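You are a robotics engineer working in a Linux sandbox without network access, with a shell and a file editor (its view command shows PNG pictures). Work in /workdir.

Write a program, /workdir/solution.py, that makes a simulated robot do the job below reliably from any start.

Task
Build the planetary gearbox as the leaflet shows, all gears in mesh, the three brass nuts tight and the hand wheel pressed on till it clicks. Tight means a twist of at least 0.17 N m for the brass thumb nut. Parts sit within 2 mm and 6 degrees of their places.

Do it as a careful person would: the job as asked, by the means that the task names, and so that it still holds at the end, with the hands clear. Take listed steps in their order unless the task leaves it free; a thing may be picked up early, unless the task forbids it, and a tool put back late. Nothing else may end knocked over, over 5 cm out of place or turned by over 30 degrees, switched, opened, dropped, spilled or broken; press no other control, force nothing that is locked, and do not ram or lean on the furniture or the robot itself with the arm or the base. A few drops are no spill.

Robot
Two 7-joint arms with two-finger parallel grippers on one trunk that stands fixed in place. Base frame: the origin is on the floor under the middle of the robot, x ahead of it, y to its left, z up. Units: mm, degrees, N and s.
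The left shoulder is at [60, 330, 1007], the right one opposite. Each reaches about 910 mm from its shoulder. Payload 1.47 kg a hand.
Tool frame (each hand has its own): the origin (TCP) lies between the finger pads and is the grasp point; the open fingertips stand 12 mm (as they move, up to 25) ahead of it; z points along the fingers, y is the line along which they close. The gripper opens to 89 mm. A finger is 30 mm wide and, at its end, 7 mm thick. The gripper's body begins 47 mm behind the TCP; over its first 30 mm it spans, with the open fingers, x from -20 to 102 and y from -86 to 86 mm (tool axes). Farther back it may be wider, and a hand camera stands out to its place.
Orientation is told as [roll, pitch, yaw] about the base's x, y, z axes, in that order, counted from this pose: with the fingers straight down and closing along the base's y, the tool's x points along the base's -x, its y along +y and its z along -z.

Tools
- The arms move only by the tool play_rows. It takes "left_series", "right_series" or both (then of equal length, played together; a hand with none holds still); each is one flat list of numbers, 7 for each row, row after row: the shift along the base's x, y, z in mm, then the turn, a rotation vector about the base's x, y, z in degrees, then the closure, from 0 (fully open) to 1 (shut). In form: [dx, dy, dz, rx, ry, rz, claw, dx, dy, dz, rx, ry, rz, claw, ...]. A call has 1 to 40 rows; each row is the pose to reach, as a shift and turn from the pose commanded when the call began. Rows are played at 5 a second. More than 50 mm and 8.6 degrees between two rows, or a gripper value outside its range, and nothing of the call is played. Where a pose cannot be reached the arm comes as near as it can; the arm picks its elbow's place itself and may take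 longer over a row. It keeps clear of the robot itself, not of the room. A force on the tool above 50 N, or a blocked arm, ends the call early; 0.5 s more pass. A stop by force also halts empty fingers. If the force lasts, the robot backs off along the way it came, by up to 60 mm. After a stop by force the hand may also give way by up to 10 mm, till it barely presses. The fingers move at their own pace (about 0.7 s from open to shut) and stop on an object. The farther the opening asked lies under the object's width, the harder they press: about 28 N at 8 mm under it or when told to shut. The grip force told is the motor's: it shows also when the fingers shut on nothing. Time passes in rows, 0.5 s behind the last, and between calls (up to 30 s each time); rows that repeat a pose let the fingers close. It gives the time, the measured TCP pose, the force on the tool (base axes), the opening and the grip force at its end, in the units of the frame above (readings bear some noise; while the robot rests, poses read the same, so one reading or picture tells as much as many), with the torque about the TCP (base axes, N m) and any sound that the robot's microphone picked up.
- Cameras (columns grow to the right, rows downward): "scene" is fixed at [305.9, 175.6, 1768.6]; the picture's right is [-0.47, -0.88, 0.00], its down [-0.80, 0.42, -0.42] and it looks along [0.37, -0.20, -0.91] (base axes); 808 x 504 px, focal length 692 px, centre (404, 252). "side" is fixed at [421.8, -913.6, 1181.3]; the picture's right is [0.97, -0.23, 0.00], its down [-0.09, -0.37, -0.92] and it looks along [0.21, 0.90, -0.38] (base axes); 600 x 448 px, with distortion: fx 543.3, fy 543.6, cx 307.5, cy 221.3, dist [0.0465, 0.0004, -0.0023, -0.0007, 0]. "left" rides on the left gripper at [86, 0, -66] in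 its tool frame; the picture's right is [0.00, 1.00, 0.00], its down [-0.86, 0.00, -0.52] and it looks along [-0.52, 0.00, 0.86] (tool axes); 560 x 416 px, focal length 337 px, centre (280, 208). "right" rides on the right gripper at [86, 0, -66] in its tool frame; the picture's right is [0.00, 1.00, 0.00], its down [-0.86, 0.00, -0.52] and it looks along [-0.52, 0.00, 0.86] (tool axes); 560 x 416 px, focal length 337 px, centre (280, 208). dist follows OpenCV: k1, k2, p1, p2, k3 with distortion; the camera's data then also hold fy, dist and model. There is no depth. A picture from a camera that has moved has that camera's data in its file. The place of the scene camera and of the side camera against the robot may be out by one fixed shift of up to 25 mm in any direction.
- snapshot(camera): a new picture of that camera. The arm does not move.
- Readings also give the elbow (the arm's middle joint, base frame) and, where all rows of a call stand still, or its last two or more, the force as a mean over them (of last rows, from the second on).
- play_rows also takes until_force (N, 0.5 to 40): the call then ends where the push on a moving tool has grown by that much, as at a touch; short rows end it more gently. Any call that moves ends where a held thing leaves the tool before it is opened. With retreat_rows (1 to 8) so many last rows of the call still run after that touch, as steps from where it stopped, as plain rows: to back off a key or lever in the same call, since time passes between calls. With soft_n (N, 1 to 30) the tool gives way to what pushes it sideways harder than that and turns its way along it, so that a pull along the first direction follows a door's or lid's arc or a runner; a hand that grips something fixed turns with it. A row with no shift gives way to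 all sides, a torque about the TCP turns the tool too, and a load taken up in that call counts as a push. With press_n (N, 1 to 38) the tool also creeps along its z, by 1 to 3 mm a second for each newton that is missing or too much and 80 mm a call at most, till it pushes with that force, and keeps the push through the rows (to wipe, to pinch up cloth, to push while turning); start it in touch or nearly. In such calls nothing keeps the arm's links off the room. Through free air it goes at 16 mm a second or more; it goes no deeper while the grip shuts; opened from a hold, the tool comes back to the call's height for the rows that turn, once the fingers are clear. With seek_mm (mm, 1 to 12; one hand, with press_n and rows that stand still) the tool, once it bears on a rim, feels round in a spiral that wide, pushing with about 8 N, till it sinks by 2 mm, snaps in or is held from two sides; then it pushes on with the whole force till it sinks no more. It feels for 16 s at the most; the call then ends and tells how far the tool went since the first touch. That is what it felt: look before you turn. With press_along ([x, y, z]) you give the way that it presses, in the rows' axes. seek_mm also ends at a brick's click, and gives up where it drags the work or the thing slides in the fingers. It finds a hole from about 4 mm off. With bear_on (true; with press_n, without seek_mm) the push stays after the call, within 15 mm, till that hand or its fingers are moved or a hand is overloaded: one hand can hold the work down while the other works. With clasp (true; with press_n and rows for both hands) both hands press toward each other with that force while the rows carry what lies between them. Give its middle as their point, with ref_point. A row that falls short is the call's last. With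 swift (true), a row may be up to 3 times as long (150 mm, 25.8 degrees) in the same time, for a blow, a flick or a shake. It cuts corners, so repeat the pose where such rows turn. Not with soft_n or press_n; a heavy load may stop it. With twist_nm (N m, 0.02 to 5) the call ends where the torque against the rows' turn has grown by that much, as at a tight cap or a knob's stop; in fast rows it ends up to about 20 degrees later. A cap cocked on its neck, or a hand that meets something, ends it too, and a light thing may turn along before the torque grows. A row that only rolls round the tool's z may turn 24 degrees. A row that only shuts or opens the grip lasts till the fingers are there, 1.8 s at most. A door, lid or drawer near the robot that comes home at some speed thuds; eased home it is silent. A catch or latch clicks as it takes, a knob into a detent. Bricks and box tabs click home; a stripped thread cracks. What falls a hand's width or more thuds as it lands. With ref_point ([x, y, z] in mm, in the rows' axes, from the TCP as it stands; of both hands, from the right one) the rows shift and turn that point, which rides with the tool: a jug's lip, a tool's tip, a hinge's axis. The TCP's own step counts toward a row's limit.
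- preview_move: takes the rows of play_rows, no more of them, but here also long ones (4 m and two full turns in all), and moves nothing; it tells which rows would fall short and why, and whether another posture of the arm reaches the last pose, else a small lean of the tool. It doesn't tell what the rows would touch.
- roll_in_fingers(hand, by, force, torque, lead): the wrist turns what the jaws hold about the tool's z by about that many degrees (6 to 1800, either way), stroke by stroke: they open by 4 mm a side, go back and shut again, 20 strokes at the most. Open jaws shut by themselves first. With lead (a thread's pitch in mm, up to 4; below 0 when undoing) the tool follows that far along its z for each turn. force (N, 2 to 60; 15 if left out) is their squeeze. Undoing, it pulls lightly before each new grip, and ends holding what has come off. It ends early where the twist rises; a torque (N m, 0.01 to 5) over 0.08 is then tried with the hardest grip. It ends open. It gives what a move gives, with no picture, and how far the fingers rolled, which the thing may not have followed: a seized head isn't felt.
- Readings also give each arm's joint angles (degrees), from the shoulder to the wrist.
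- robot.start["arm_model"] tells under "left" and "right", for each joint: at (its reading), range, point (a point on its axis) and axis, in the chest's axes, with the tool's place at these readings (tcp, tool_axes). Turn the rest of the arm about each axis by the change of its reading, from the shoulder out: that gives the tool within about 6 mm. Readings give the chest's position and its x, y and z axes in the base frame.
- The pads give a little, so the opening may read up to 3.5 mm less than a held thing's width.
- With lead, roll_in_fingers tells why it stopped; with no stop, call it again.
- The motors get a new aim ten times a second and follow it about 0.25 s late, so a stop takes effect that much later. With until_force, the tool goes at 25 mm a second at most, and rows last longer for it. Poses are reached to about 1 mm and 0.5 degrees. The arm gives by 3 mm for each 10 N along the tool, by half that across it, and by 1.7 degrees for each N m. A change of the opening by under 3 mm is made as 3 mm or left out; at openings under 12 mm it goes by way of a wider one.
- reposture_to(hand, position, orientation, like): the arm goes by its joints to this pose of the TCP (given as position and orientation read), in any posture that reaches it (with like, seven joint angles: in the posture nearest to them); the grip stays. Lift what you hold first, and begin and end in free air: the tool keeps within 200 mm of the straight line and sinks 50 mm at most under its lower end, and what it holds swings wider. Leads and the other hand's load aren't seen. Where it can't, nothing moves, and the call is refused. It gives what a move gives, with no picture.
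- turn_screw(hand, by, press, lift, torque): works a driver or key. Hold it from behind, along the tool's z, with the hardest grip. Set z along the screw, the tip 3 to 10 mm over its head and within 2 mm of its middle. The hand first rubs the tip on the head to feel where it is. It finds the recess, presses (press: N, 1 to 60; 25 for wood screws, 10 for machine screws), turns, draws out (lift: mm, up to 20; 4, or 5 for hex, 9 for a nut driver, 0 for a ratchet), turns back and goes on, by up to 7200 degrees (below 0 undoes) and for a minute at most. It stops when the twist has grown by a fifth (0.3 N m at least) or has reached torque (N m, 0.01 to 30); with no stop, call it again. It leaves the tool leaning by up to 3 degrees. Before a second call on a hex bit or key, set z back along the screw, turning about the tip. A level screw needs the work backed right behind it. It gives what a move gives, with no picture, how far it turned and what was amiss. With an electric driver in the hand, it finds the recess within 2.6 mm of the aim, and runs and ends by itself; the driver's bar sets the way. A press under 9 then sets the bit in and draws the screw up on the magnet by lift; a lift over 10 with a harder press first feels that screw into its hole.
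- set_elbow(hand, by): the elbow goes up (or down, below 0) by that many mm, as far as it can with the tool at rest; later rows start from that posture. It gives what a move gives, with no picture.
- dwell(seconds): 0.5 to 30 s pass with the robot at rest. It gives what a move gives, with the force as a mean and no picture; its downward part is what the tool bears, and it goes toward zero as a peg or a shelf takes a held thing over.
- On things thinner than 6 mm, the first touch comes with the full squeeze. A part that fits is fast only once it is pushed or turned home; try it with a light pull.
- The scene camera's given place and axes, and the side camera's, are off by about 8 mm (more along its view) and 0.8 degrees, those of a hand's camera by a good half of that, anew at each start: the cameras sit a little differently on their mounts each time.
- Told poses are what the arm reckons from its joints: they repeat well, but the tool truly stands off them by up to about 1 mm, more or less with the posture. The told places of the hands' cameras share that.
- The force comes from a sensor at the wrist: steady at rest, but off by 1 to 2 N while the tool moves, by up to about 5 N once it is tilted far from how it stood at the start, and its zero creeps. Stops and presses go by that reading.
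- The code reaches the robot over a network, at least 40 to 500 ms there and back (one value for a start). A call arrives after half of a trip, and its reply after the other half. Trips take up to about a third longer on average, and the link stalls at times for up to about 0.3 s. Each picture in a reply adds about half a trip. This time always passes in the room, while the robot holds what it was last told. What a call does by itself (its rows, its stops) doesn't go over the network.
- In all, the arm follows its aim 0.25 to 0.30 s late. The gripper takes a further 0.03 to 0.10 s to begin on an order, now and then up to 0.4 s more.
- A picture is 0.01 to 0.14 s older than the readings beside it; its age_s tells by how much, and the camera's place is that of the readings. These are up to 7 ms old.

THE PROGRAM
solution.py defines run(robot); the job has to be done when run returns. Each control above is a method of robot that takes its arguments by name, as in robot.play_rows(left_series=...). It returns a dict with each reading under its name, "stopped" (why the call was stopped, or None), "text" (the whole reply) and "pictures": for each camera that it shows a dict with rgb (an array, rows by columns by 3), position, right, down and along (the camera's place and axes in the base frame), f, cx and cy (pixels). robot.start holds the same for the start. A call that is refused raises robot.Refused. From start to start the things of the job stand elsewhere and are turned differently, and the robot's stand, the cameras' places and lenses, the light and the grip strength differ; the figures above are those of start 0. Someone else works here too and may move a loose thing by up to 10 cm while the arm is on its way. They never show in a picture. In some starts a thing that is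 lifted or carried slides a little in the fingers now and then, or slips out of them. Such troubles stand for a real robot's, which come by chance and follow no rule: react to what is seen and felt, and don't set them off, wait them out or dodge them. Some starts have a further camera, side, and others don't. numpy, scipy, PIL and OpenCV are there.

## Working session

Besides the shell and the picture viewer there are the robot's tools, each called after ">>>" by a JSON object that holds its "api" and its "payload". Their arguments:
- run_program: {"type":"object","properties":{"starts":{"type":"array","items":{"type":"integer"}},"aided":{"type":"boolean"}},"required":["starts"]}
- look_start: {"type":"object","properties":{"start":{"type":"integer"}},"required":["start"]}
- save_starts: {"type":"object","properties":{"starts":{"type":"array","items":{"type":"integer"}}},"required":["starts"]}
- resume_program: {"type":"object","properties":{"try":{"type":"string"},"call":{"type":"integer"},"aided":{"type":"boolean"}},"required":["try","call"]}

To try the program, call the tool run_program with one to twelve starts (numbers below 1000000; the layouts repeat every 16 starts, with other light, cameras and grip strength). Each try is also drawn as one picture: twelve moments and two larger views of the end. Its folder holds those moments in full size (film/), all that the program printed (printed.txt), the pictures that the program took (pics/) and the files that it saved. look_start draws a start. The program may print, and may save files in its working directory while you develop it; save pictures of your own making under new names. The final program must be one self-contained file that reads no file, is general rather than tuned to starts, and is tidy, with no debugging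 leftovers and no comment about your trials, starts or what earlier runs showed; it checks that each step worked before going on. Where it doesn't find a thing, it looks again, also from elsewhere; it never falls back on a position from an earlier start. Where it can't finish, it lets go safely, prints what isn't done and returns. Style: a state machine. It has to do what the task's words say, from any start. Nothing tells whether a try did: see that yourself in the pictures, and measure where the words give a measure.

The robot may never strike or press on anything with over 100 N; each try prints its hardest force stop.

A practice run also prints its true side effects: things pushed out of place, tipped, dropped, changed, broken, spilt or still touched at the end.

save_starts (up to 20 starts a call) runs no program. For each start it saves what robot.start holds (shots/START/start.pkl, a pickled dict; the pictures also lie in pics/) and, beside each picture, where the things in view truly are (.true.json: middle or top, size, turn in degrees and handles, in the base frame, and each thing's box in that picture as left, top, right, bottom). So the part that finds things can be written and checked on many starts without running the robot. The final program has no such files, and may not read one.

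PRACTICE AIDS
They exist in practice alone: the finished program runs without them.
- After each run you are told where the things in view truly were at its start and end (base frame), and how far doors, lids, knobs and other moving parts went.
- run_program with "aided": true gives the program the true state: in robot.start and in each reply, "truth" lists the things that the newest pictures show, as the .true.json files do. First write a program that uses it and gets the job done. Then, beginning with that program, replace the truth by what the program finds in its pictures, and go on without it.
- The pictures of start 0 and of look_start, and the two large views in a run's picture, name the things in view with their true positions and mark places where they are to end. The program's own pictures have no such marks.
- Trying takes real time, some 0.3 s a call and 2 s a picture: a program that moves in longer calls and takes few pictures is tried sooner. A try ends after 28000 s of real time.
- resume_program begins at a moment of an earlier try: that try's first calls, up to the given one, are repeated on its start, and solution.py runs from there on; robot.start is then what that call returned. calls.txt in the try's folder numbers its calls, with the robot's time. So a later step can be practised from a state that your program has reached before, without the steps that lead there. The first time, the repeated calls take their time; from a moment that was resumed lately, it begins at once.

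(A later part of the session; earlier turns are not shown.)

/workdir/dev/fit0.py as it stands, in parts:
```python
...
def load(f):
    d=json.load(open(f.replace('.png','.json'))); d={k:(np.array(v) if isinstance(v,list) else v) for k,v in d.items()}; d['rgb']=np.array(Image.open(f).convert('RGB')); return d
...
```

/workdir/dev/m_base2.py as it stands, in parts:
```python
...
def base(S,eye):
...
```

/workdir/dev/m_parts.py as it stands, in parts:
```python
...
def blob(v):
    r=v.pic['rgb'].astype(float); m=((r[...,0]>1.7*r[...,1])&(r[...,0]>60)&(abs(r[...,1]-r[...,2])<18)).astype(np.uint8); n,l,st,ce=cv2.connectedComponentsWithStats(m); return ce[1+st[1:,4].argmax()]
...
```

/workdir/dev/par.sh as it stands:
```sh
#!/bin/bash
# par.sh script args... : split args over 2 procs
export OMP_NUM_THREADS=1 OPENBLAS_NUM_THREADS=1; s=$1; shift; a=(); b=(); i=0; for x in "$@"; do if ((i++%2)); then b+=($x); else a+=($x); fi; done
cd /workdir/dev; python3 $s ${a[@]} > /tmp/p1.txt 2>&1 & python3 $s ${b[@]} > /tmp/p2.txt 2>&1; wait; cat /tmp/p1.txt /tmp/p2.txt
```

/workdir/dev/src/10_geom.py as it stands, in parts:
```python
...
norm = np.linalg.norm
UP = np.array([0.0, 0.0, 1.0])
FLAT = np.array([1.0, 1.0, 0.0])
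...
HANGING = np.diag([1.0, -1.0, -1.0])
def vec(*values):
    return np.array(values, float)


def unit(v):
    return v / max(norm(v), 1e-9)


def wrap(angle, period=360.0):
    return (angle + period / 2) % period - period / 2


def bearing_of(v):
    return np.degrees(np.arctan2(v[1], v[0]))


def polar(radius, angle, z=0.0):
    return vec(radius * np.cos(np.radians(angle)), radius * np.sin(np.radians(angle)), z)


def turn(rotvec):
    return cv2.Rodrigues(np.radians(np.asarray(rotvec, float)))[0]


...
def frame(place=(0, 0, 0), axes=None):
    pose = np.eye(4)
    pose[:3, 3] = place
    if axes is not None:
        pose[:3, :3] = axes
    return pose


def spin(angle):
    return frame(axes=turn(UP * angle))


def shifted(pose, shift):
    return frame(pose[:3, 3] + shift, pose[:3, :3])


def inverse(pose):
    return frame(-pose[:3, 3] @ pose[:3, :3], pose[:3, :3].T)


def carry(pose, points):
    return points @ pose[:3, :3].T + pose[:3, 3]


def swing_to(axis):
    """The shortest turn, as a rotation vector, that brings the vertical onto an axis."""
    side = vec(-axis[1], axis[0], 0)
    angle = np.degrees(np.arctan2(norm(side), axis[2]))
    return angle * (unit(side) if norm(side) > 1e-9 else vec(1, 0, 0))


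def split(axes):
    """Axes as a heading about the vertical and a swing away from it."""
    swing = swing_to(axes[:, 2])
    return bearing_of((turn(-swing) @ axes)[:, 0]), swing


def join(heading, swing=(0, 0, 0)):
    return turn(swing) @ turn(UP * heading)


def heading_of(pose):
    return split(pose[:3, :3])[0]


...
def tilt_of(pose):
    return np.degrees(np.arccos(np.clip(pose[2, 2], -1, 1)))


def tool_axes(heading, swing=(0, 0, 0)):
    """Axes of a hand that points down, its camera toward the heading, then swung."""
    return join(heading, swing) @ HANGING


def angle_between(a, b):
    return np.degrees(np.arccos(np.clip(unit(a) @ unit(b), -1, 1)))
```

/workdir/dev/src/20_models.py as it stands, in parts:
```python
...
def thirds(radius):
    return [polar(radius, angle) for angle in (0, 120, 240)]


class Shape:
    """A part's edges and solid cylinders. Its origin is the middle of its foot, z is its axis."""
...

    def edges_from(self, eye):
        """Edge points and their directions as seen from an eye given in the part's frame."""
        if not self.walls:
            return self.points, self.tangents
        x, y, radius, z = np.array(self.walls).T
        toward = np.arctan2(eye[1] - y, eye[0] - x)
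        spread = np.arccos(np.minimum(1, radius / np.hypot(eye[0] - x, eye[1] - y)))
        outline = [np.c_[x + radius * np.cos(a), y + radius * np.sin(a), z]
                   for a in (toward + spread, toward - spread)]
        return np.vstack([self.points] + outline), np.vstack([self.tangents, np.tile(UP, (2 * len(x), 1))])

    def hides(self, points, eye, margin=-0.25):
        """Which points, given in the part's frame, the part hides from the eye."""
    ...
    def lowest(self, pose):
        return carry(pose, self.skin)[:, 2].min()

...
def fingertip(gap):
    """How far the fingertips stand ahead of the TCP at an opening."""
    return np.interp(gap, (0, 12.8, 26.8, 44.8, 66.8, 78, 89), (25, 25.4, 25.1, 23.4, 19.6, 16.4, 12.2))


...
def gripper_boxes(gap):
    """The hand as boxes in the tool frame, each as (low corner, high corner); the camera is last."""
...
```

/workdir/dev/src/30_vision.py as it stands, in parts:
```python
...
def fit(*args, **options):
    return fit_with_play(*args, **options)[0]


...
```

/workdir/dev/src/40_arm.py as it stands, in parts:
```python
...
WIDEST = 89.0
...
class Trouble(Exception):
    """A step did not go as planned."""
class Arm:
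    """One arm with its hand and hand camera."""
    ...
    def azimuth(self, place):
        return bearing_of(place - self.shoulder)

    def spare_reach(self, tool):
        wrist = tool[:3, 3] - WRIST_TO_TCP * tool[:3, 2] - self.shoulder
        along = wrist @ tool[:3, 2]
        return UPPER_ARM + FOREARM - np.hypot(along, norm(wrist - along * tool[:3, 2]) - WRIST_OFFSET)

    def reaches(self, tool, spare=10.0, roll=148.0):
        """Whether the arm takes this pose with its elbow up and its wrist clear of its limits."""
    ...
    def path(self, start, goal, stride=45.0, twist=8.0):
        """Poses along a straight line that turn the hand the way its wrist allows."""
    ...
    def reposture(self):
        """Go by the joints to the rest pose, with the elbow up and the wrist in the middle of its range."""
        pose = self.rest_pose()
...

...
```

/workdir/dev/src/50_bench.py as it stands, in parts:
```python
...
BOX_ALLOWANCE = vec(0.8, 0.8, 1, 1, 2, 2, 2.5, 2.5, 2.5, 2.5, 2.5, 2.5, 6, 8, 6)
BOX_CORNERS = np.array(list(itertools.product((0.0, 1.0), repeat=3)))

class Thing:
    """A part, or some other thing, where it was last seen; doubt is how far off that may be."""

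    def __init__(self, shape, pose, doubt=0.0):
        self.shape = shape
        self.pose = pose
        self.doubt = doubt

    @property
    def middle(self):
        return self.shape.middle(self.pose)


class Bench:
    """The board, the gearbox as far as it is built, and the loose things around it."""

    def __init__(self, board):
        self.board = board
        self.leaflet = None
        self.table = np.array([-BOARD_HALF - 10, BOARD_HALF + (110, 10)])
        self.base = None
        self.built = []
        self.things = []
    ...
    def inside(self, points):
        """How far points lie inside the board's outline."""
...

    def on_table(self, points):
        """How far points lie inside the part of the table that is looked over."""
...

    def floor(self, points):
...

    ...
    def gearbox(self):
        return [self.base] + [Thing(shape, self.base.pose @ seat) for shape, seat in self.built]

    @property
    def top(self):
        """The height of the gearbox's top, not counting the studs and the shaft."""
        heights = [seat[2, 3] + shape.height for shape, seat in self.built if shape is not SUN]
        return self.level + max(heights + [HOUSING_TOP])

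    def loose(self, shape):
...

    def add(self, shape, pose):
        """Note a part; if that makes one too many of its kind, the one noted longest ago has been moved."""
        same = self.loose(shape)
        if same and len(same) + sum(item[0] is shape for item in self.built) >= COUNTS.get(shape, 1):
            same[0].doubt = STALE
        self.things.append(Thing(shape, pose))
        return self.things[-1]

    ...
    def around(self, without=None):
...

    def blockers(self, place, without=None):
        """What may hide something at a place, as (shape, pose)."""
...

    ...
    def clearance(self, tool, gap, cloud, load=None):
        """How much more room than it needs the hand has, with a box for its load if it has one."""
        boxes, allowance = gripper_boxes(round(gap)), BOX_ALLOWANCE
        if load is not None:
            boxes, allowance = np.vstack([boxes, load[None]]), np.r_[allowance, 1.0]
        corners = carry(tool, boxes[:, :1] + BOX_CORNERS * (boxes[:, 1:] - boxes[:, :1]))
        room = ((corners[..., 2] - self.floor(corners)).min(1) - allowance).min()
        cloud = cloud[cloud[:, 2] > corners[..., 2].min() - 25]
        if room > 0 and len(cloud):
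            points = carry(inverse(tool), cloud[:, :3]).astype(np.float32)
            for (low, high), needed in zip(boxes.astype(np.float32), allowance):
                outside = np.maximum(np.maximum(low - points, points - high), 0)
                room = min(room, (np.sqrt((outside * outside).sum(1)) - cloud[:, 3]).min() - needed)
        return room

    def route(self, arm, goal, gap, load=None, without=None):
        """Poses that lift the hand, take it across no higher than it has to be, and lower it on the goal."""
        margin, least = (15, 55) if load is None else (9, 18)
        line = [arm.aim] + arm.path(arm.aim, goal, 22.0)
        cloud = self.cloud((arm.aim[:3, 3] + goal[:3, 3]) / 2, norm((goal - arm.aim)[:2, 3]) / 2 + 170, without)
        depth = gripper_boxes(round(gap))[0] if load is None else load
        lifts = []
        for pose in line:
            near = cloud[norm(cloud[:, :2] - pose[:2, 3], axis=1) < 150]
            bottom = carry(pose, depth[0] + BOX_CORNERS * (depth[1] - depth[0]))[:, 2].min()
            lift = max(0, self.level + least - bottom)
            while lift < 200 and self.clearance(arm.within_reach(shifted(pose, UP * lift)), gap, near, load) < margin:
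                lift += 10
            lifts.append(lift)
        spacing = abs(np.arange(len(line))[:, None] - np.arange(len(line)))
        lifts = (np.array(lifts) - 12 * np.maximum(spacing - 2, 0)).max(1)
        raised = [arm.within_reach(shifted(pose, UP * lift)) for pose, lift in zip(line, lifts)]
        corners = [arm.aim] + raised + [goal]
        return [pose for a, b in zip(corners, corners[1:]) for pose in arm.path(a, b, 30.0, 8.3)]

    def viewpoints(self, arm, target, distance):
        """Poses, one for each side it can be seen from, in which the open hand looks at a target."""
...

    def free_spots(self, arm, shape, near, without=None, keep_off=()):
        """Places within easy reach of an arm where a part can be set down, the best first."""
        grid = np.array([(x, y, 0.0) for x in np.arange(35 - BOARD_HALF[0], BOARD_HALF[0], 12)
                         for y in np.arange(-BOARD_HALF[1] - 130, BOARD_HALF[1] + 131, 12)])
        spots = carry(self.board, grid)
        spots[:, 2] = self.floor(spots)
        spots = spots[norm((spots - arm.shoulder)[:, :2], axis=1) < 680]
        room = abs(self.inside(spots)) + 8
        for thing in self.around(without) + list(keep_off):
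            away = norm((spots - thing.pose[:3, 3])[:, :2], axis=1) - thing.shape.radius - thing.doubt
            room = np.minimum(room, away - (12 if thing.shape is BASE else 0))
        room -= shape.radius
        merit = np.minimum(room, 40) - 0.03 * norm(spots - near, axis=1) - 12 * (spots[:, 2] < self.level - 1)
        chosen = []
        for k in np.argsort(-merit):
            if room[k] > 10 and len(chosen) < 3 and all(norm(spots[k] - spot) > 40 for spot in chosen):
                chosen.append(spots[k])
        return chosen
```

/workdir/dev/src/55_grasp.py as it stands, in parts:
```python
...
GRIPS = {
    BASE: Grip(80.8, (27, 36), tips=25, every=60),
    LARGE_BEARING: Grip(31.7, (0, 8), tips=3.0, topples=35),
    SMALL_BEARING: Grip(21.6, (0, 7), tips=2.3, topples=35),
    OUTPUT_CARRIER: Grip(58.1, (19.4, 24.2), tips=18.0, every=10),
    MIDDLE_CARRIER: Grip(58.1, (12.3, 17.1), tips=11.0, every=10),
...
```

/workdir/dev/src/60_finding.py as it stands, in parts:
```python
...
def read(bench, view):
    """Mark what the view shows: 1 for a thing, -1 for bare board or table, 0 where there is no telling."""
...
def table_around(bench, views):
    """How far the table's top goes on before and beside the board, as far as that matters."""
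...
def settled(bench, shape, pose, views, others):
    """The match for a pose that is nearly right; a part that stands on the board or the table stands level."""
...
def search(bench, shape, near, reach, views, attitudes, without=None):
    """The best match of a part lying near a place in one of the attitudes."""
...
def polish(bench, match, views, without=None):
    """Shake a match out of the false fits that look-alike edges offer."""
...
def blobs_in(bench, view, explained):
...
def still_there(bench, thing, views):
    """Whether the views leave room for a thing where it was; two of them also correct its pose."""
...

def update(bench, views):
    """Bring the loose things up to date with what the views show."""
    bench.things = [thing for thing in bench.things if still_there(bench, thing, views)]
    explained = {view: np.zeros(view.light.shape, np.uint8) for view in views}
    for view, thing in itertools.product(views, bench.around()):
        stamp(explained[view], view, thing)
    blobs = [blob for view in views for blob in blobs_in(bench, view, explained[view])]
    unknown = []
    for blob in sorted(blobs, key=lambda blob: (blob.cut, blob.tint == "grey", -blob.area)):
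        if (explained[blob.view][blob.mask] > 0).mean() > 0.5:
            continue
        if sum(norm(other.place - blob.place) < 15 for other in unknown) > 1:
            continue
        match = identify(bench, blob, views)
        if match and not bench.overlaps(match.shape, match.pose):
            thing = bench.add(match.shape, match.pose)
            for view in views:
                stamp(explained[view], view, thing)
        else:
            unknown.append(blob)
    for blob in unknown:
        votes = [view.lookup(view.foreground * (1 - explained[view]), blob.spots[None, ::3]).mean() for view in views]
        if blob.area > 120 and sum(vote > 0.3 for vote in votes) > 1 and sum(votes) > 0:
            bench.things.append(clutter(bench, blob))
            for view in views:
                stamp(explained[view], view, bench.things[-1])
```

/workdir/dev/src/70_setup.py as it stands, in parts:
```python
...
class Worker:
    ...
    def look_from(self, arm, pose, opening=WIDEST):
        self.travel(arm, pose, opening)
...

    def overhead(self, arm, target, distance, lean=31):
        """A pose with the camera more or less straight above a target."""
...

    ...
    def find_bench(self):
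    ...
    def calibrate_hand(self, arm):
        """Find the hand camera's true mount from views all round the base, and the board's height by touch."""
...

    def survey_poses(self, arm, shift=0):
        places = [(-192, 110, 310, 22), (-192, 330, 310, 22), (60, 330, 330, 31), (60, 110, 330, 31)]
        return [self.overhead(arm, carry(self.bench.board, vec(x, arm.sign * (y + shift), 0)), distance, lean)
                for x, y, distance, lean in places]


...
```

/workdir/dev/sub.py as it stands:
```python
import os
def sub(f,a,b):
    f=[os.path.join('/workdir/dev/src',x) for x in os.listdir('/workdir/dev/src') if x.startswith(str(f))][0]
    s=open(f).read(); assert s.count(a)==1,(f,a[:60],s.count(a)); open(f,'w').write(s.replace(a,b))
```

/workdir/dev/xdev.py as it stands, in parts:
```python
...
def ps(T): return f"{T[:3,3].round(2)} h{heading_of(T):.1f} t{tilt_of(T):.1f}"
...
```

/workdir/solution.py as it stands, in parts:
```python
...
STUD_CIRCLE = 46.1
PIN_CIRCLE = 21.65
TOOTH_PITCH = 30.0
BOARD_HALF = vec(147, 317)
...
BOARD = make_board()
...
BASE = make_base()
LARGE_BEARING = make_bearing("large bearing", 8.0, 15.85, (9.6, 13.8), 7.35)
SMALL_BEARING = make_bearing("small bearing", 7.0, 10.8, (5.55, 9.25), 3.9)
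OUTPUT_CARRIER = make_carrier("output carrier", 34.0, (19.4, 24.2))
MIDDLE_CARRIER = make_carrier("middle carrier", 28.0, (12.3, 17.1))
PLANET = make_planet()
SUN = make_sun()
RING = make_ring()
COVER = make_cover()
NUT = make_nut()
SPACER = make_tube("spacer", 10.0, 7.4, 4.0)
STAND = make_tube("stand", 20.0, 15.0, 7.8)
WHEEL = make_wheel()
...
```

```bash
cd /workdir/dev; python3 - <<'E'
from sub import sub
sub(60,'''def update(bench, views):
    """Bring the loose things up to date with what the views show."""
    bench.things = [thing for thing in bench.things if still_there(bench, thing, views)]
''','''def examine(bench, thing, views):
    """Make sure of how a part lies, from close views of it."""
    shape = thing.shape
    match = settled(bench, shape, thing.pose, views, bench.blockers(thing.middle, thing))
    if not (match.standing and match.support > 0.7):
        rivals = [search(bench, shape, thing.middle, 8, views, attitudes(shape), thing)
                  for attitudes in (flat_attitudes, leaning_attitudes)]
        match = polish(bench, max([match] + rivals, key=lambda match: match.merit), views, thing)
    thing.pose = match.pose
    return match.sure


def update(bench, views, near=UP, reach=np.inf):
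    """Bring the loose things within some reach of a place up to date with what the views show."""
    bench.things = [thing for thing in bench.things
                    if norm((thing.middle - near)[:2]) > reach or still_there(bench, thing, views)]
''')
sub(60,'''    blobs = [blob for view in views for blob in blobs_in(bench, view, explained[view])]
''','''    blobs = [blob for view in views for blob in blobs_in(bench, view, explained[view])
             if norm((blob.place - near)[:2]) < reach + 20]
''')
sub(70,'''    def survey_poses(self, arm, shift=0):
        places = [(-192, 110, 310, 22), (-192, 330, 310, 22), (60, 330, 330, 31), (60, 110, 330, 31)]
        return [self.overhead(arm, carry(self.bench.board, vec(x, arm.sign * (y + shift), 0)), distance, lean)
                for x, y, distance, lean in places]
''','''    def survey_views(self, arm, shift=0):
        """Views from above of the arm's half of the bench."""
        places = [(-192, 110, 310, 22), (-192, 330, 310, 22), (60, 330, 330, 31), (60, 110, 330, 31)]
        targets = [(carry(self.bench.board, vec(x, arm.sign * (y + shift), 0)), *rest) for x, y, *rest in places]
        return [self.look_from(arm, self.overhead(arm, *target), 0) for target in targets]

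    def set_up(self):
        """Set both hand cameras on the base, and take stock of the bench."""
        for arm in self.arms:
            arm.reposture()
        self.find_bench()
        bench, views, wide = self.bench, [], []
        for arm in self.arms:
            views += self.calibrate_hand(arm)
            wide += self.survey_views(arm)
        views += wide
        bench.board = fit(BOARD, bench.board, views, vec(10, 10, 0.01, 0.01, 0.01, 2), (10, 7, 5, 3, 2))
        for view in wide:
            read(bench, view)
        bench.table = table_around(bench, wide)
        for view in views:
            read(bench, view)
        update(bench, views)

    def nearest_arm(self, place):
        return min(self.arms, key=lambda arm: norm(place - arm.shoulder))

    def close_views(self, arm, place, distance=165, without=None):
        """Two views of a place, from sides that differ and with little in the way."""
        points = place + np.array([polar(12, angle) for angle in range(0, 360, 45)])
        rated = []
        for pose in self.bench.viewpoints(arm, place, distance):
            eye = (pose @ arm.camera)[:3, 3]
            hidden = sum(shape.hides(carry(inverse(other), points), carry(inverse(other), eye)).mean()
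                         for shape, other in self.bench.blockers(place, without))
            swivel = abs(wrap(bearing_of(pose[:3, 0]) - arm.azimuth(place)))
            rated.append((3 * hidden + norm(eye - place) / 100 + swivel / 400, eye - place, pose))
        pairs = [(a[0] + b[0] + max(0, 36 - angle_between(a[1], b[1])) / 12, a[2], b[2])
                 for a, b in itertools.combinations(rated, 2)]
        if not pairs:
            raise Trouble("there is no room for a close look")
        poses = sorted(min(pairs, key=lambda pair: pair[0])[1:],
                       key=lambda pose: angle_between(pose[:3, 0], arm.aim[:3, 0]))
        return [self.look_from(arm, pose) for pose in poses]

    def inspect(self, thing):
        """Look closely where a part was last seen. Gives the part as it lies there now, if it does."""
        bench, place = self.bench, thing.middle
        views = self.close_views(self.nearest_arm(place), place, 155 + thing.shape.radius, thing)
        update(bench, views, place, 55 + thing.shape.radius)
        found = min(bench.loose(thing.shape), key=lambda other: norm(other.middle - place), default=None)
        if found is None or norm(found.middle - place) > 25:
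            return None
        if not examine(bench, found, views):
            bench.things.remove(found)
            return None
        return found

    def look_around(self, place):
        """Look over the surroundings of a place from higher up."""
        update(self.bench, self.close_views(self.nearest_arm(place), place, 310), place, 150)
''')
E
cat > src/75_gearbox.py <<'E'
# ---------------------------------------------------------------- the gearbox, step by step


class Step:
    """One part of the leaflet. Heights are those of its foot over the base's foot.

    It sits at its height and first meets something at its entry. The fingers let go of it short of its seat
    where they would touch first, and push it home with the opening given.
    """

    def __init__(self, shape, height, entry, short=0.0, push_with=0.0):
        self.shape = shape
        self.height = height
        self.entry = entry
        self.short = short
        self.push_with = push_with


STEPS = [
    Step(LARGE_BEARING, 29.0, 36.4, short=5.5),
    Step(OUTPUT_CARRIER, 19.0, 37.0, short=1.5),
    *[Step(PLANET, 43.2, 53.0)] * 3,
    Step(RING, 36.4, 85.0, push_with=64),
    Step(MIDDLE_CARRIER, 43.2, 54.2, short=1.8),
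    *[Step(PLANET, 60.3, 71.2)] * 3,
    Step(RING, 54.4, 85.0, push_with=64),
    Step(SUN, 60.3, 71.3),
    Step(COVER, 72.4, 109.3, push_with=20),
    Step(SMALL_BEARING, 81.4, 109.3, short=5.0, push_with=12),
    *[Step(NUT, 83.5, 85.0)] * 3,
    Step(SPACER, 88.4, 109.3, push_with=12),
    Step(WHEEL, 98.4, 109.3),
]
CARRIERS = (OUTPUT_CARRIER, MIDDLE_CARRIER)


def top_stage(bench):
    """The carrier that was put in last, and the planets on it."""
    first = max(k for k, part in enumerate(bench.built) if part.shape in CARRIERS)
    return bench.built[first], [part for part in bench.built[first:] if part.shape is PLANET]


def planet_phase(carrier, place):
    """The heading in which a planet at a place on the carrier meshes with a ring on the studs."""
    return TOOTH_PITCH / 2 - 2 * bearing_of(place - carrier.pose[:3, 3])


def sun_seat(bench):
    """The middle of the top planets, and the heading in which a sun meshes with them."""
    planets = top_stage(bench)[1]
    middle = np.mean([planet.pose[:3, 3] for planet in planets], 0)
    phases = [2 * bearing_of(planet.pose[:3, 3] - middle) - heading_of(planet.pose) + TOOTH_PITCH / 2
              for planet in planets]
    return middle, phases[0] + np.mean(wrap(np.array(phases) - phases[0], TOOTH_PITCH))


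def vacant(places, parts):
    return [place for place in places if all(norm((part.pose[:3, 3] - place)[:2]) > 10 for part in parts)]


def seats_for(bench, step):
    """All the poses on the base in which a step's part is in its place."""
    shape, period = step.shape, step.shape.period or 15
    if shape is PLANET:
        carrier, planets = top_stage(bench)
        pins = vacant(carry(carrier.pose, np.array(thirds(PIN_CIRCLE))), planets)
        places = [(pin, planet_phase(carrier, pin)) for pin in pins]
    elif shape is NUT:
        places = [(stud, 0) for stud in vacant(thirds(STUD_CIRCLE), bench.fitted(NUT))]
    elif shape in (MIDDLE_CARRIER, SUN):
        middle, phase = sun_seat(bench)
        places = [(middle, wrap(phase, TOOTH_PITCH))]
    elif shape in (SMALL_BEARING, SPACER, WHEEL):
        places = [(carry(bench.fitted(SUN)[0].pose, UP * SUN.height), 0)]
    else:
        places = [(0 * UP, 0)]
    return [frame(place * FLAT + UP * step.height, join(heading + angle))
            for place, heading in places for angle in np.arange(0, 360, period)]


def gearbox_shape(bench):
    """The base with all that is built on it, as one shape."""
    shape = Shape("gearbox", 2 * (bench.top - bench.level))
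    for part in [Thing(BASE, np.eye(4))] + bench.built:
        shape.join(part.shape, part.pose)
    return shape


def work_places(bench, arms):
    """Places for the base at which a hand reaches all studs from straight above, the best first.

    Each comes with the things that lie in its way.
    """
    rated = []
    for x, y in itertools.product(np.arange(64 - BOARD_HALF[0], 0, 6), np.arange(-BOARD_HALF[1], BOARD_HALF[1], 6) + 64):
        pose = frame(carry(bench.board, vec(x, y, 0)), bench.base.pose[:3, :3])
        spare = [[arm.spare_reach(frame(carry(pose, stud + UP * 120), HANGING)) for stud in thirds(STUD_CIRCLE)]
                 for arm in arms]
        if np.max(spare, 0).min() < 25 or bench.inside(pose[:3, 3]) < 63:
            continue
        gaps = [norm(np.maximum(abs(carry(inverse(pose), thing.middle)[:2]) - 60, 0)) - thing.shape.radius
                for thing in bench.things]
        crowd = [thing for thing, gap in zip(bench.things, gaps) if gap < 22]
        cost = sum(25 if thing.shape in GRIPS else 500 for thing in crowd) + sum(np.clip(40 - np.array(gaps), 0, 18)) / 3
        rated.append((cost - min(np.max(spare, 0).min(), 45) - min(np.min(spare), 20), pose, crowd))
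    return [item[1:] for item in sorted(rated, key=lambda item: item[0])]
E
python3 - <<'E'
from sub import sub
sub(20,'''    def edges_from(self, eye):''','''    def join(self, other, pose):
        """Take in another shape that stands upright."""
        self.add(carry(pose, other.points), other.tangents @ pose[:3, :3].T)
        lift = pose[2, 3]
        self.walls += [(*carry(pose, vec(x, y, 0))[:2], radius, z + lift) for x, y, radius, z in other.walls]
        solids = [(*carry(pose, vec(x, y, 0))[:2], radius, hole, low + lift, high + lift)
                  for x, y, radius, hole, low, high in other.solids]
        self.solids = np.vstack([self.solids, solids])

    def edges_from(self, eye):''')
sub(50,'''        return [self.base] + [Thing(shape, self.base.pose @ seat) for shape, seat in self.built]
''','''        return [self.base] + [Thing(part.shape, self.base.pose @ part.pose) for part in self.built]

    def fitted(self, shape):
        return [part for part in self.built if part.shape is shape]
''')
sub(50,'''[seat[2, 3] + shape.height for shape, seat in self.built if shape is not SUN]''','''[part.pose[2, 3] + part.shape.height for part in self.built if part.shape is not SUN]''')
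sub(50,'''sum(item[0] is shape for item in self.built)''','''len(self.fitted(shape))''')
sub(50,'''    """The board, the gearbox as far as it is built, and the loose things around it."""''','''    """The board, the loose things on and around it, and the parts built on the base, in the base's frame."""''')
sub(50,'''        spots = spots[norm((spots - arm.shoulder)[:, :2], axis=1) < 680]
        room = abs(self.inside(spots)) + 8
''','''        spots = spots[norm((spots - arm.shoulder)[:, :2], axis=1) < 670]
        room = np.minimum(abs(self.inside(spots)) + 8, self.on_table(spots) - 20)
''')
E
cat > src/56_plan.py <<'E'
E
rm src/56_plan.py
```

```text
(no output)
```

```bash
cd /workdir/dev; cat > src/55_grasp.py <<'E'
# ---------------------------------------------------------------- how the parts are held


class Grip:
    """The round band by which a part is taken, and how it is best held for fitting.

    tips is the fingertips' height on the part, topples the tilt from which it still falls upright,
    and rests are further tilts in which it stays when it is let go.
    """

    def __init__(self, width, band, tips, every=15, first=0, topples=0, rests=()):
        self.width = width
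        self.band = band
        self.middle = sum(band) / 2
        self.depth = self.middle - tips
        self.angles = np.arange(first, 360, every)
        self.topples = topples
        self.rests = rests

    @property
    def opening(self):
        return min(WIDEST, self.width + 9)

    def tool(self, angle, pitch, across, depth):
        """The tool's pose in the part's frame, the band's middle lying across and deep in the pads."""
        axes = turn(UP * angle) @ turn((0, -pitch, 0)) @ HANGING
        return frame(UP * self.middle - axes @ vec(across, 0, fingertip(self.width) - depth), axes)

    def is_firm(self, pitch, across, depth):
        """Whether enough of the band lies on the pads."""
        along = np.linspace(*self.band, 25) - self.middle
        x, z = across + along * np.sin(np.radians(pitch)), depth + along * np.cos(np.radians(pitch))
        length = self.band[1] - self.band[0]
        return np.mean((abs(x) < 13.5) & (z > 0) & (z < 30)) * length >= min(0.8 * length, 4.2)


GRIPS = {
    BASE: Grip(80.8, (27, 36), tips=25, every=60),
    LARGE_BEARING: Grip(31.7, (0, 8), tips=3.0, topples=45),
    SMALL_BEARING: Grip(21.6, (0, 7), tips=2.3, topples=45),
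    OUTPUT_CARRIER: Grip(58.1, (19.4, 24.2), tips=18.0, every=10),
    MIDDLE_CARRIER: Grip(58.1, (12.3, 17.1), tips=11.0, every=10),
    PLANET: Grip(24.2, (0, 11), tips=2.3, every=30, first=15, topples=40),
    SUN: Grip(7.8, (14, 48), tips=24.0, topples=20),
    RING: Grip(80.8, (0, 18), tips=5.0, every=60, topples=20),
    COVER: Grip(31.6, (6, 15), tips=7.3, topples=20),
    NUT: Grip(23.6, (4.9, 14.2), tips=5.5, topples=10, rests=(40, 50, 90, 100)),
    SPACER: Grip(14.8, (0, 10), tips=2.3, topples=30),
    WHEEL: Grip(46.0, (10.2, 19.5), tips=9.0, every=30, first=15, topples=10),
}
ACROSS = (0, 3, -3, 5, -5, 8, -8, 10.5, -10.5)
APPROACH = 35.0


class Plan:
    """How an arm is to take a thing, and where to: onto a seat on the base, or to a rest on the bench."""

    def __init__(self, cost, arm, thing, tool, seat=None, rest=None):
        self.cost = cost
        self.arm = arm
        self.thing = thing
        self.tool = tool
        self.seat = seat
        self.rest = rest


def cheapest(plans):
    return min((plan for plan in plans if plan), key=lambda plan: plan.cost, default=None)


def backed_off(tool, distance):
    return shifted(tool, -distance * tool[:3, 2])


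def swivel_of(arm, tool):
    """How far the hand's camera is turned from straight ahead of the shoulder."""
    return abs(wrap(bearing_of(tool[:3, 0]) - arm.azimuth(tool[:3, 3])))


def grasp_options(arm, thing, pitches, depths):
    """The grasps within the arm's reach, as (cost, angle, pitch, across, depth), the cheapest first."""
    grip, options = GRIPS[thing.shape], []
    for angle, pitch in itertools.product(grip.angles, pitches):
        tool = thing.pose @ grip.tool(angle, pitch, 0, grip.depth)
        slant, roll = 180 - tilt_of(tool), abs(90 - angle_between(tool[:3, 1], UP))
        if slant < 62 and arm.reaches(tool) and arm.reaches(shifted(backed_off(tool, APPROACH), UP * 15), 6):
            cost = (0.03 * abs(pitch) + 0.02 * slant + 0.04 * roll + 0.003 * swivel_of(arm, tool)
                    + 8 / arm.spare_reach(tool))
            options += [(cost + 0.06 * abs(across) + 0.25 * abs(deeper), angle, pitch, across, grip.depth + deeper)
                        for across in ACROSS for deeper in depths if grip.is_firm(pitch, across, grip.depth + deeper)]
    return sorted(options)


def best_grasp(bench, arm, thing, pitches, depths, goal_for):
    """The best plan to take a thing; goal_for(held) gives the cost and the goal of a hold, if it has one."""
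    grip, shape = GRIPS[thing.shape], thing.shape
    own = carry(thing.pose, shape.skin[norm(shape.skin[:, :2], axis=1) > grip.width / 2 + 1])
    cloud = np.vstack([bench.cloud(thing.middle, 170, thing), np.c_[own, np.zeros(len(own))]])
    best, goals = None, {}
    for cost, angle, *hold in grasp_options(arm, thing, pitches, depths):
        kind = (angle % (shape.period or 1), *hold)
        if best and cost > best.cost:
            break
        if kind in goals and goals[kind] is None:
            continue
        tool, room = thing.pose @ grip.tool(angle, *hold), 4.0
        for back, gap in ((0, grip.width), (0, grip.opening), (15, grip.opening), (APPROACH, grip.opening)):
            room = min(room, bench.clearance(backed_off(tool, back), gap, cloud)) if room > 0 else room
        if room > 0 and kind not in goals:
            goals[kind] = goal_for(inverse(grip.tool(angle, *hold)))
        if room > 0 and goals[kind]:
            best = cheapest([best, Plan(cost + 0.3 * (4 - room) + goals[kind][0], arm, thing, tool, **goals[kind][1])])
    return best


def best_seat(bench, arm, step, seats, cloud, held):
    """Of the seats that are all the same to the gearbox, the easiest for the hand."""
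    grip, best = GRIPS[step.shape], None
    tools = [(bench.base.pose @ seat @ inverse(held), seat) for seat in seats]
    for tool, seat in sorted(tools, key=lambda item: swivel_of(arm, item[0])):
        cost = 0.004 * swivel_of(arm, tool) + 15 / max(arm.spare_reach(tool), 1)
        above = shifted(tool, UP * (step.entry - step.height + 25))
        if (best and cost > best[0]) or not (arm.reaches(tool, 15) and arm.reaches(above)):
            continue
        room = min(bench.clearance(shifted(tool, UP * (step.short + up)), gap, cloud)
                   for up, gap in ((0.5, grip.width), (0.5, grip.opening), (12, grip.opening)))
        if room > 0 and (best is None or cost + 0.3 * max(0, 3 - room) < best[0]):
            best = (cost + 0.3 * max(0, 3 - room), {"seat": seat})
    return best


def best_rest(bench, arm, shape, tilts, spots, held):
    """How to set a held part down on one of the spots, given with their clouds, at the least of the tilts."""
    grip = GRIPS[shape]
    upright = turn(-swing_to(tool_axes(0) @ held[:3, 2])) @ tool_axes(0)
    way = -np.sign(held[0, 2])
    for tilt, drop in itertools.product(tilts, (0, 1.5, 3) if grip.topples else (0,)):
        low = frame(axes=upright @ turn((0, way * tilt, 0)))
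        low = shifted(low, UP * (drop - shape.lowest(low @ held)) - shape.middle(low @ held) * FLAT)
        if min(lowest_of_hand(low, gap) for gap in (grip.width, grip.opening)) < 0:
            continue
        for (rank, (spot, cloud)), side in itertools.product(enumerate(spots), (0, 45, -45, 90, -90, 130, -130)):
            tool = shifted(spin(arm.azimuth(spot) + side) @ low, spot)
            if (arm.reaches(tool, 20) and arm.reaches(shifted(backed_off(tool, APPROACH), UP * 20))
                    and all(bench.clearance(tool, gap, cloud) > 0 for gap in (grip.width, grip.opening))):
                return 0.3 * rank + 0.06 * tilt + 0.4 * drop, {"rest": tool}
    return None


def plan_fitting(bench, arms, thing, step):
    """A plan that takes a part straight to its seat, held square to the hand."""
    seats, cloud = seats_for(bench, step), bench.cloud(bench.base.middle, 220, thing)
    return cheapest(best_grasp(bench, arm, thing, (0,), (0,), functools.partial(best_seat, bench, arm, step, seats, cloud))
                    for arm in arms)


def plan_moving(bench, arms, thing, keep_off=()):
    """A plan that sets a part down in a free place within easy reach, upright or at least nearer to it."""
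    grip, plans = GRIPS[thing.shape], []
    tilts = [*range(0, grip.topples + 1, 5), *(tilt for tilt in grip.rests if tilt < tilt_of(thing.pose) - 30)]
    for arm in arms:
        spots = [(spot, bench.cloud(spot, 170, thing)) for spot in bench.free_spots(arm, thing, keep_off)]
        plans.append(best_grasp(bench, arm, thing, range(-175, 180, 5), (0, -1.5, -3, 2),
                                functools.partial(best_rest, bench, arm, thing.shape, tilts, spots)))
    return cheapest(plans)


def plan_shifting_base(bench, arms, place):
    """A plan that takes the base, upright, to a new place."""
    def goal_for(arm, held):
        tool = place @ inverse(held)
        return (0, {"rest": tool}) if arm.reaches(shifted(tool, UP * 40)) else None

    return cheapest(best_grasp(bench, arm, bench.base, range(-20, 21, 5), (0,), functools.partial(goal_for, arm))
                    for arm in arms)
E
python3 - <<'E'
from sub import sub
sub(50,'''    def free_spots(self, arm, shape, near, without=None, keep_off=()):
        """Places within easy reach of an arm where a part can be set down, the best first."""
''','''    def free_spots(self, arm, part, keep_off=()):
        """Places within easy reach of an arm where a part can be set down, the best first."""
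''')
sub(50,'''        for thing in self.around(without) + list(keep_off):''','''        for thing in self.around(part) + list(keep_off):''')
sub(50,'''        room -= shape.radius
        merit = np.minimum(room, 40) - 0.03 * norm(spots - near, axis=1) - 12 * (spots[:, 2] < self.level - 1)
''','''        room -= part.shape.radius
        merit = np.minimum(room, 35) - 0.03 * norm(spots - part.middle, axis=1) - 8 * (spots[:, 2] < self.level - 1)
''')
sub(50,'''class Thing:''','''def box_corners(pose, boxes):
    return carry(pose, boxes[..., :1, :] + BOX_CORNERS * (boxes[..., 1:, :] - boxes[..., :1, :]))


def lowest_of_hand(tool, gap):
    return (box_corners(tool, gripper_boxes(round(gap)))[..., 2].min(1) - BOX_ALLOWANCE).min()


class Thing:''')
sub(50,'''carry(tool, boxes[:, :1] + BOX_CORNERS * (boxes[:, 1:] - boxes[:, :1]))''','''box_corners(tool, boxes)''')
sub(50,'''carry(pose, depth[0] + BOX_CORNERS * (depth[1] - depth[0]))[:, 2].min()''','''box_corners(pose, depth)[:, 2].min()''')
E
cat > t_plan.py <<'E'
from lib import *
SH={s.name:s for s in list(GRIPS)+[STAND]}
class FR:
    def __init__(s,i): s.start=pickle.load(open(f'/workdir/shots/{i}/start.pkl','rb'))
def bench_of(s):
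    B,L,P,F=pickle.load(open(f'/workdir/dev/found{s}.pkl','rb')); b=Bench(B); b.leaflet=L; b.base=Thing(BASE,P)
    b.table=np.array([[510-B[0,3],-BOARD_HALF[1]-150],[BOARD_HALF[0]+110,BOARD_HALF[1]+150]])
    b.things=[Thing(SH[n],p) for n,p,d in F if n in SH and p[0,3]<890]
    return b,[Arm(FR(s),x) for x in ('left','right')]
def desc(p):
    h=inverse(p.tool)@p.thing.pose
    return f"{p.arm.side[0]}{np.degrees(np.arctan2(h[0,2],-h[2,2])):.0f}"
def moved(b,p):
    T=p.rest@inverse(p.tool)@p.thing.pose; t=tilt_of(T); sh=p.thing.shape
    if t<GRIPS[sh].topples+1: T=frame(sh.middle(T),join(heading_of(T)))
    else: T=frame(T[:3,3],join(heading_of(T),unit(swing_to(T[:3,2]))*(40 if t<70 else 90)))
    p.thing.pose=shifted(T,UP*(float(b.floor(sh.middle(T)))-sh.lowest(T))); return f"{desc(p)}>{t:.0f}"
if __name__=='__main__':
  for s in map(int,sys.argv[1:]):
    b,arms=bench_of(s); out=[]; t0=time.time()
    place,crowd=work_places(b,arms)[0]; out.append(f"{place[:2,3].round()}")
    for t in crowd:
        p=plan_moving(b,arms,t,[Thing(BASE,place)]); out.append('clr '+t.shape.name[:4]+(' FAIL' if not p else moved(b,p)))
    p=plan_shifting_base(b,arms,place); out.append('base '+(desc(p) if p else 'FAIL')); b.base.pose=place
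    for st in STEPS:
        c=sorted(b.loose(st.shape),key=lambda t:norm(t.middle-b.base.middle)); o=st.shape.name[:2]+st.shape.name.split()[-1][:2]+':'
        if not c: b.built.append(Thing(st.shape,seats_for(b,st)[0])); out.append(o+'none'); continue
        t=c[0]
        for k in range(5):
            p=plan_fitting(b,arms,t,st)
            if p: o+=p.arm.side[0]+(f"t{tilt_of(t.pose):.0f}" if tilt_of(t.pose)>3 else ''); break
            q=plan_moving(b,arms,t)
            if not q: break
            o+=moved(b,q)+','
        if not p: o+=f'FAIL{t.middle.round()}t{tilt_of(t.pose):.0f}'
        b.things.remove(t); b.built.append(Thing(st.shape,p.seat if p else seats_for(b,st)[0])); out.append(o)
    print(s,f'{time.time()-t0:.0f}s',' '.join(out),flush=True)
E
timeout 550 ./par.sh t_plan.py 0 5 2 6
```

```text
0 26s [618. -23.] clr inpur0>0 base FAIL labe:r ouca:r11>0,r plpl:r plpl:r plpl:l riri:FAIL[752. 123. 763.]t0 mica:r5>0,r plpl:l plpl:l plpl:l riri:lt9 insu:r coco:r5>0,r smbe:r nunu:l nunu:r25>0,r nunu:lt43 spsp:r hawh:r
2 67s [622. -48.] clr spacr-0>0 base FAIL labe:rt41 ouca:r15>0,r plpl:r plpl:l plpl:l riri:l mica:r plpl:l plpl:l plpl:l5>0,l riri:l5>0,l insu:r coco:rt12 smbe:r nunu:r57>5,r nunu:l-15>10,l nunu:r spsp:r hawh:r
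5 35s [628.  20.] base FAIL labe:rt48 ouca:r15>0,r plpl:l plpl:r plpl:l riri:l10>0,l mica:r plpl:l plpl:l plpl:l5>0,l riri:l5>0,l insu:r coco:r-9>0,r smbe:r nunu:r nunu:r nunu:r73>100,r-15>10,r spsp:l hawh:r
6 35s [616.  19.] clr planr-0>0 clr planr0>0 base FAIL labe:r ouca:r13>0,r plpl:r plpl:l51>20,l plpl:l riri:r20>0,r mica:r plpl:l15>0,l plpl:r plpl:r riri:l15>0,l insu:r coco:r5>0,r smbe:r8>40,r nunu:lt43 nunu:r nunu:r spsp:r hawh:r
```

```bash
cd /workdir/dev; python3 - <<'E'
from sub import sub
sub(50,'2.5, 6, 8, 6)','2.5, 3, 8, 6)')
sub(55,'tips=25, every=60','tips=29.5, every=60')
sub(55,'''    """A plan that takes a part straight to its seat, held square to the hand."""
    seats, cloud = seats_for(bench, step), bench.cloud(bench.base.middle, 220, thing)
    return cheapest(best_grasp(bench, arm, thing, (0,), (0,), functools.partial(best_seat, bench, arm, step, seats, cloud))
                    for arm in arms)''','''    """A plan that takes a part straight to its seat, held nearly square to the hand."""
    seats, cloud = seats_for(bench, step), bench.cloud(bench.base.middle, 220, thing)
    return cheapest(best_grasp(bench, arm, thing, range(-15, 16, 5), (0,),
                               functools.partial(best_seat, bench, arm, step, seats, cloud)) for arm in arms)''')
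E
cat > /tmp/t.py <<'E'
import sys; sys.path.insert(0,'/workdir/dev')
from t_plan import *
b,arms=bench_of(0); place,crowd=work_places(b,arms)[0]; print(desc(plan_shifting_base(b,arms,place))); b.base.pose=place
t=b.loose(RING); print([ps(x.pose) for x in t]); t=min(t,key=lambda x:x.middle[1]); a=arms[0]
print(b.free_spots(a,t)); O=grasp_options(a,t,range(-175,180,5),(0,)); print(len(O),O[:3])
E
python3 /tmp/t.py
```

```text
r0
['[751.8  123.38 754.  ] h88.5 t0.0', '[759.66 286.28 747.04] h65.5 t9.3']
[]
459 [(np.float64(0.623548160710389), np.int64(240), 5, 0, 4.0), (np.float64(0.7222246613376271), np.int64(240), 10, 0, 4.0), (np.float64(0.8035481607103889), np.int64(240), 5, -3, 4.0)]
```

```bash
cd /workdir/dev; python3 - <<'E'
from sub import sub
sub(50,'''axis=1) < 670]
        room = np.minimum(abs(self.inside(spots)) + 8, self.on_table(spots) - 20)''','''axis=1) < 680]
        inside = self.inside(spots)
        room = np.minimum(np.where(inside > 0, inside + 8, -inside), self.on_table(spots) - 15)''')
sub(50,'room[k] > 10 and','room[k] > 4 and')
E
timeout 570 ./par.sh t_plan.py 0 1 2 3 4 5 6 7 8 9 10 11 12 13 14 15 | sed -e 's/ plpl:[lr]\b//g' -e 's/ [a-z]*:[lr] / /g' -e 's/ [a-z]*:[lr] / /g'
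```

```text
(no output)
```

```bash
cd /workdir/dev; sleep 100; pgrep -f t_plan; cat /tmp/p1.txt /tmp/p2.txt | sed -e 's/ plpl:[lr]\b//g' -e 's/ [a-z]*:[lr] / /g' -e 's/ [a-z]*:[lr] / /g'
```

```text
0 58s [618. -23.] clr inpur0>0 base r0 ouca:r11>0,r riri:lt9 nunu:l nunu:r25>0,r nunu:lt43 hawh:r
2 128s [622. -48.] clr spacr-0>0 base l5 labe:rt41 riri:l coco:rt12 nunu:r57>5,l nunu:l-15>10,r hawh:r
4 63s [616. -16.] clr planl-0>0 clr planr-0>0 clr largr-0>0 base r0 riri:r20>0,r coco:r nunu:r spsp:r20>0,r hawh:r
6 72s [616.  19.] clr planr-0>0 clr planr0>0 base r0 ouca:r13>0,r plpl:l51>20,l riri:r20>0,r coco:r smbe:r8>40,r nunu:lt43 hawh:r
8 82s [616.  19.] clr planl-0>0 clr planr0>0 base r0 mica:r plpl:r25>0,r plpl:rt52 riri:lt9 coco:rt12 smbe:lt46 spsp:l hawh:rt9
10 78s [616.  16.] clr smalr41>0 clr inpul0>0 base l5 ouca:r20>0,r insu:l nunu:rt16 hawh:r
12 72s [628. -31.] clr planr0>0 base r0 plpl:rt59 riri:l12>0,l coco:rt10 nunu:r hawh:r
1 73s [622.  34.] clr planl-0>0 base r0 riri:r40>0,r coco:r10>0,r nunu:r hawh:r
3 48s [622. -68.] base r0 ouca:r8>0,r riri:l20>0,l coco:r nunu:r20>0,r hawh:rt11
5 79s [628.  20.] base r5 labe:rt48 ouca:r15>0,r insu:r coco:rt15 nunu:r73>100,r-15>10,r hawh:r
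7 61s [640. -77.] clr outpr1>0 base r0 plpl:r25>0,r riri:lt11 coco:r9>0,r smbe:rt54 spsp:r hawh:r
9 113s [600.  57.] clr largl0>0 base l0 mica:r riri:lt13 coco:rt17 smbe:r49>20,l spsp:l20>0,l hawh:r
11 70s [617. -36.] clr middr0>0 base r0 plpl:r30>0,r riri:lt11 smbe:lt45 spsp:l hawh:rt21
13 75s [634.  84.] clr largl-0>0 base l5 plpl:l54>20,l plpl:rt62 plpl:lt57 riri:lt10 nunu:l hawh:r
```

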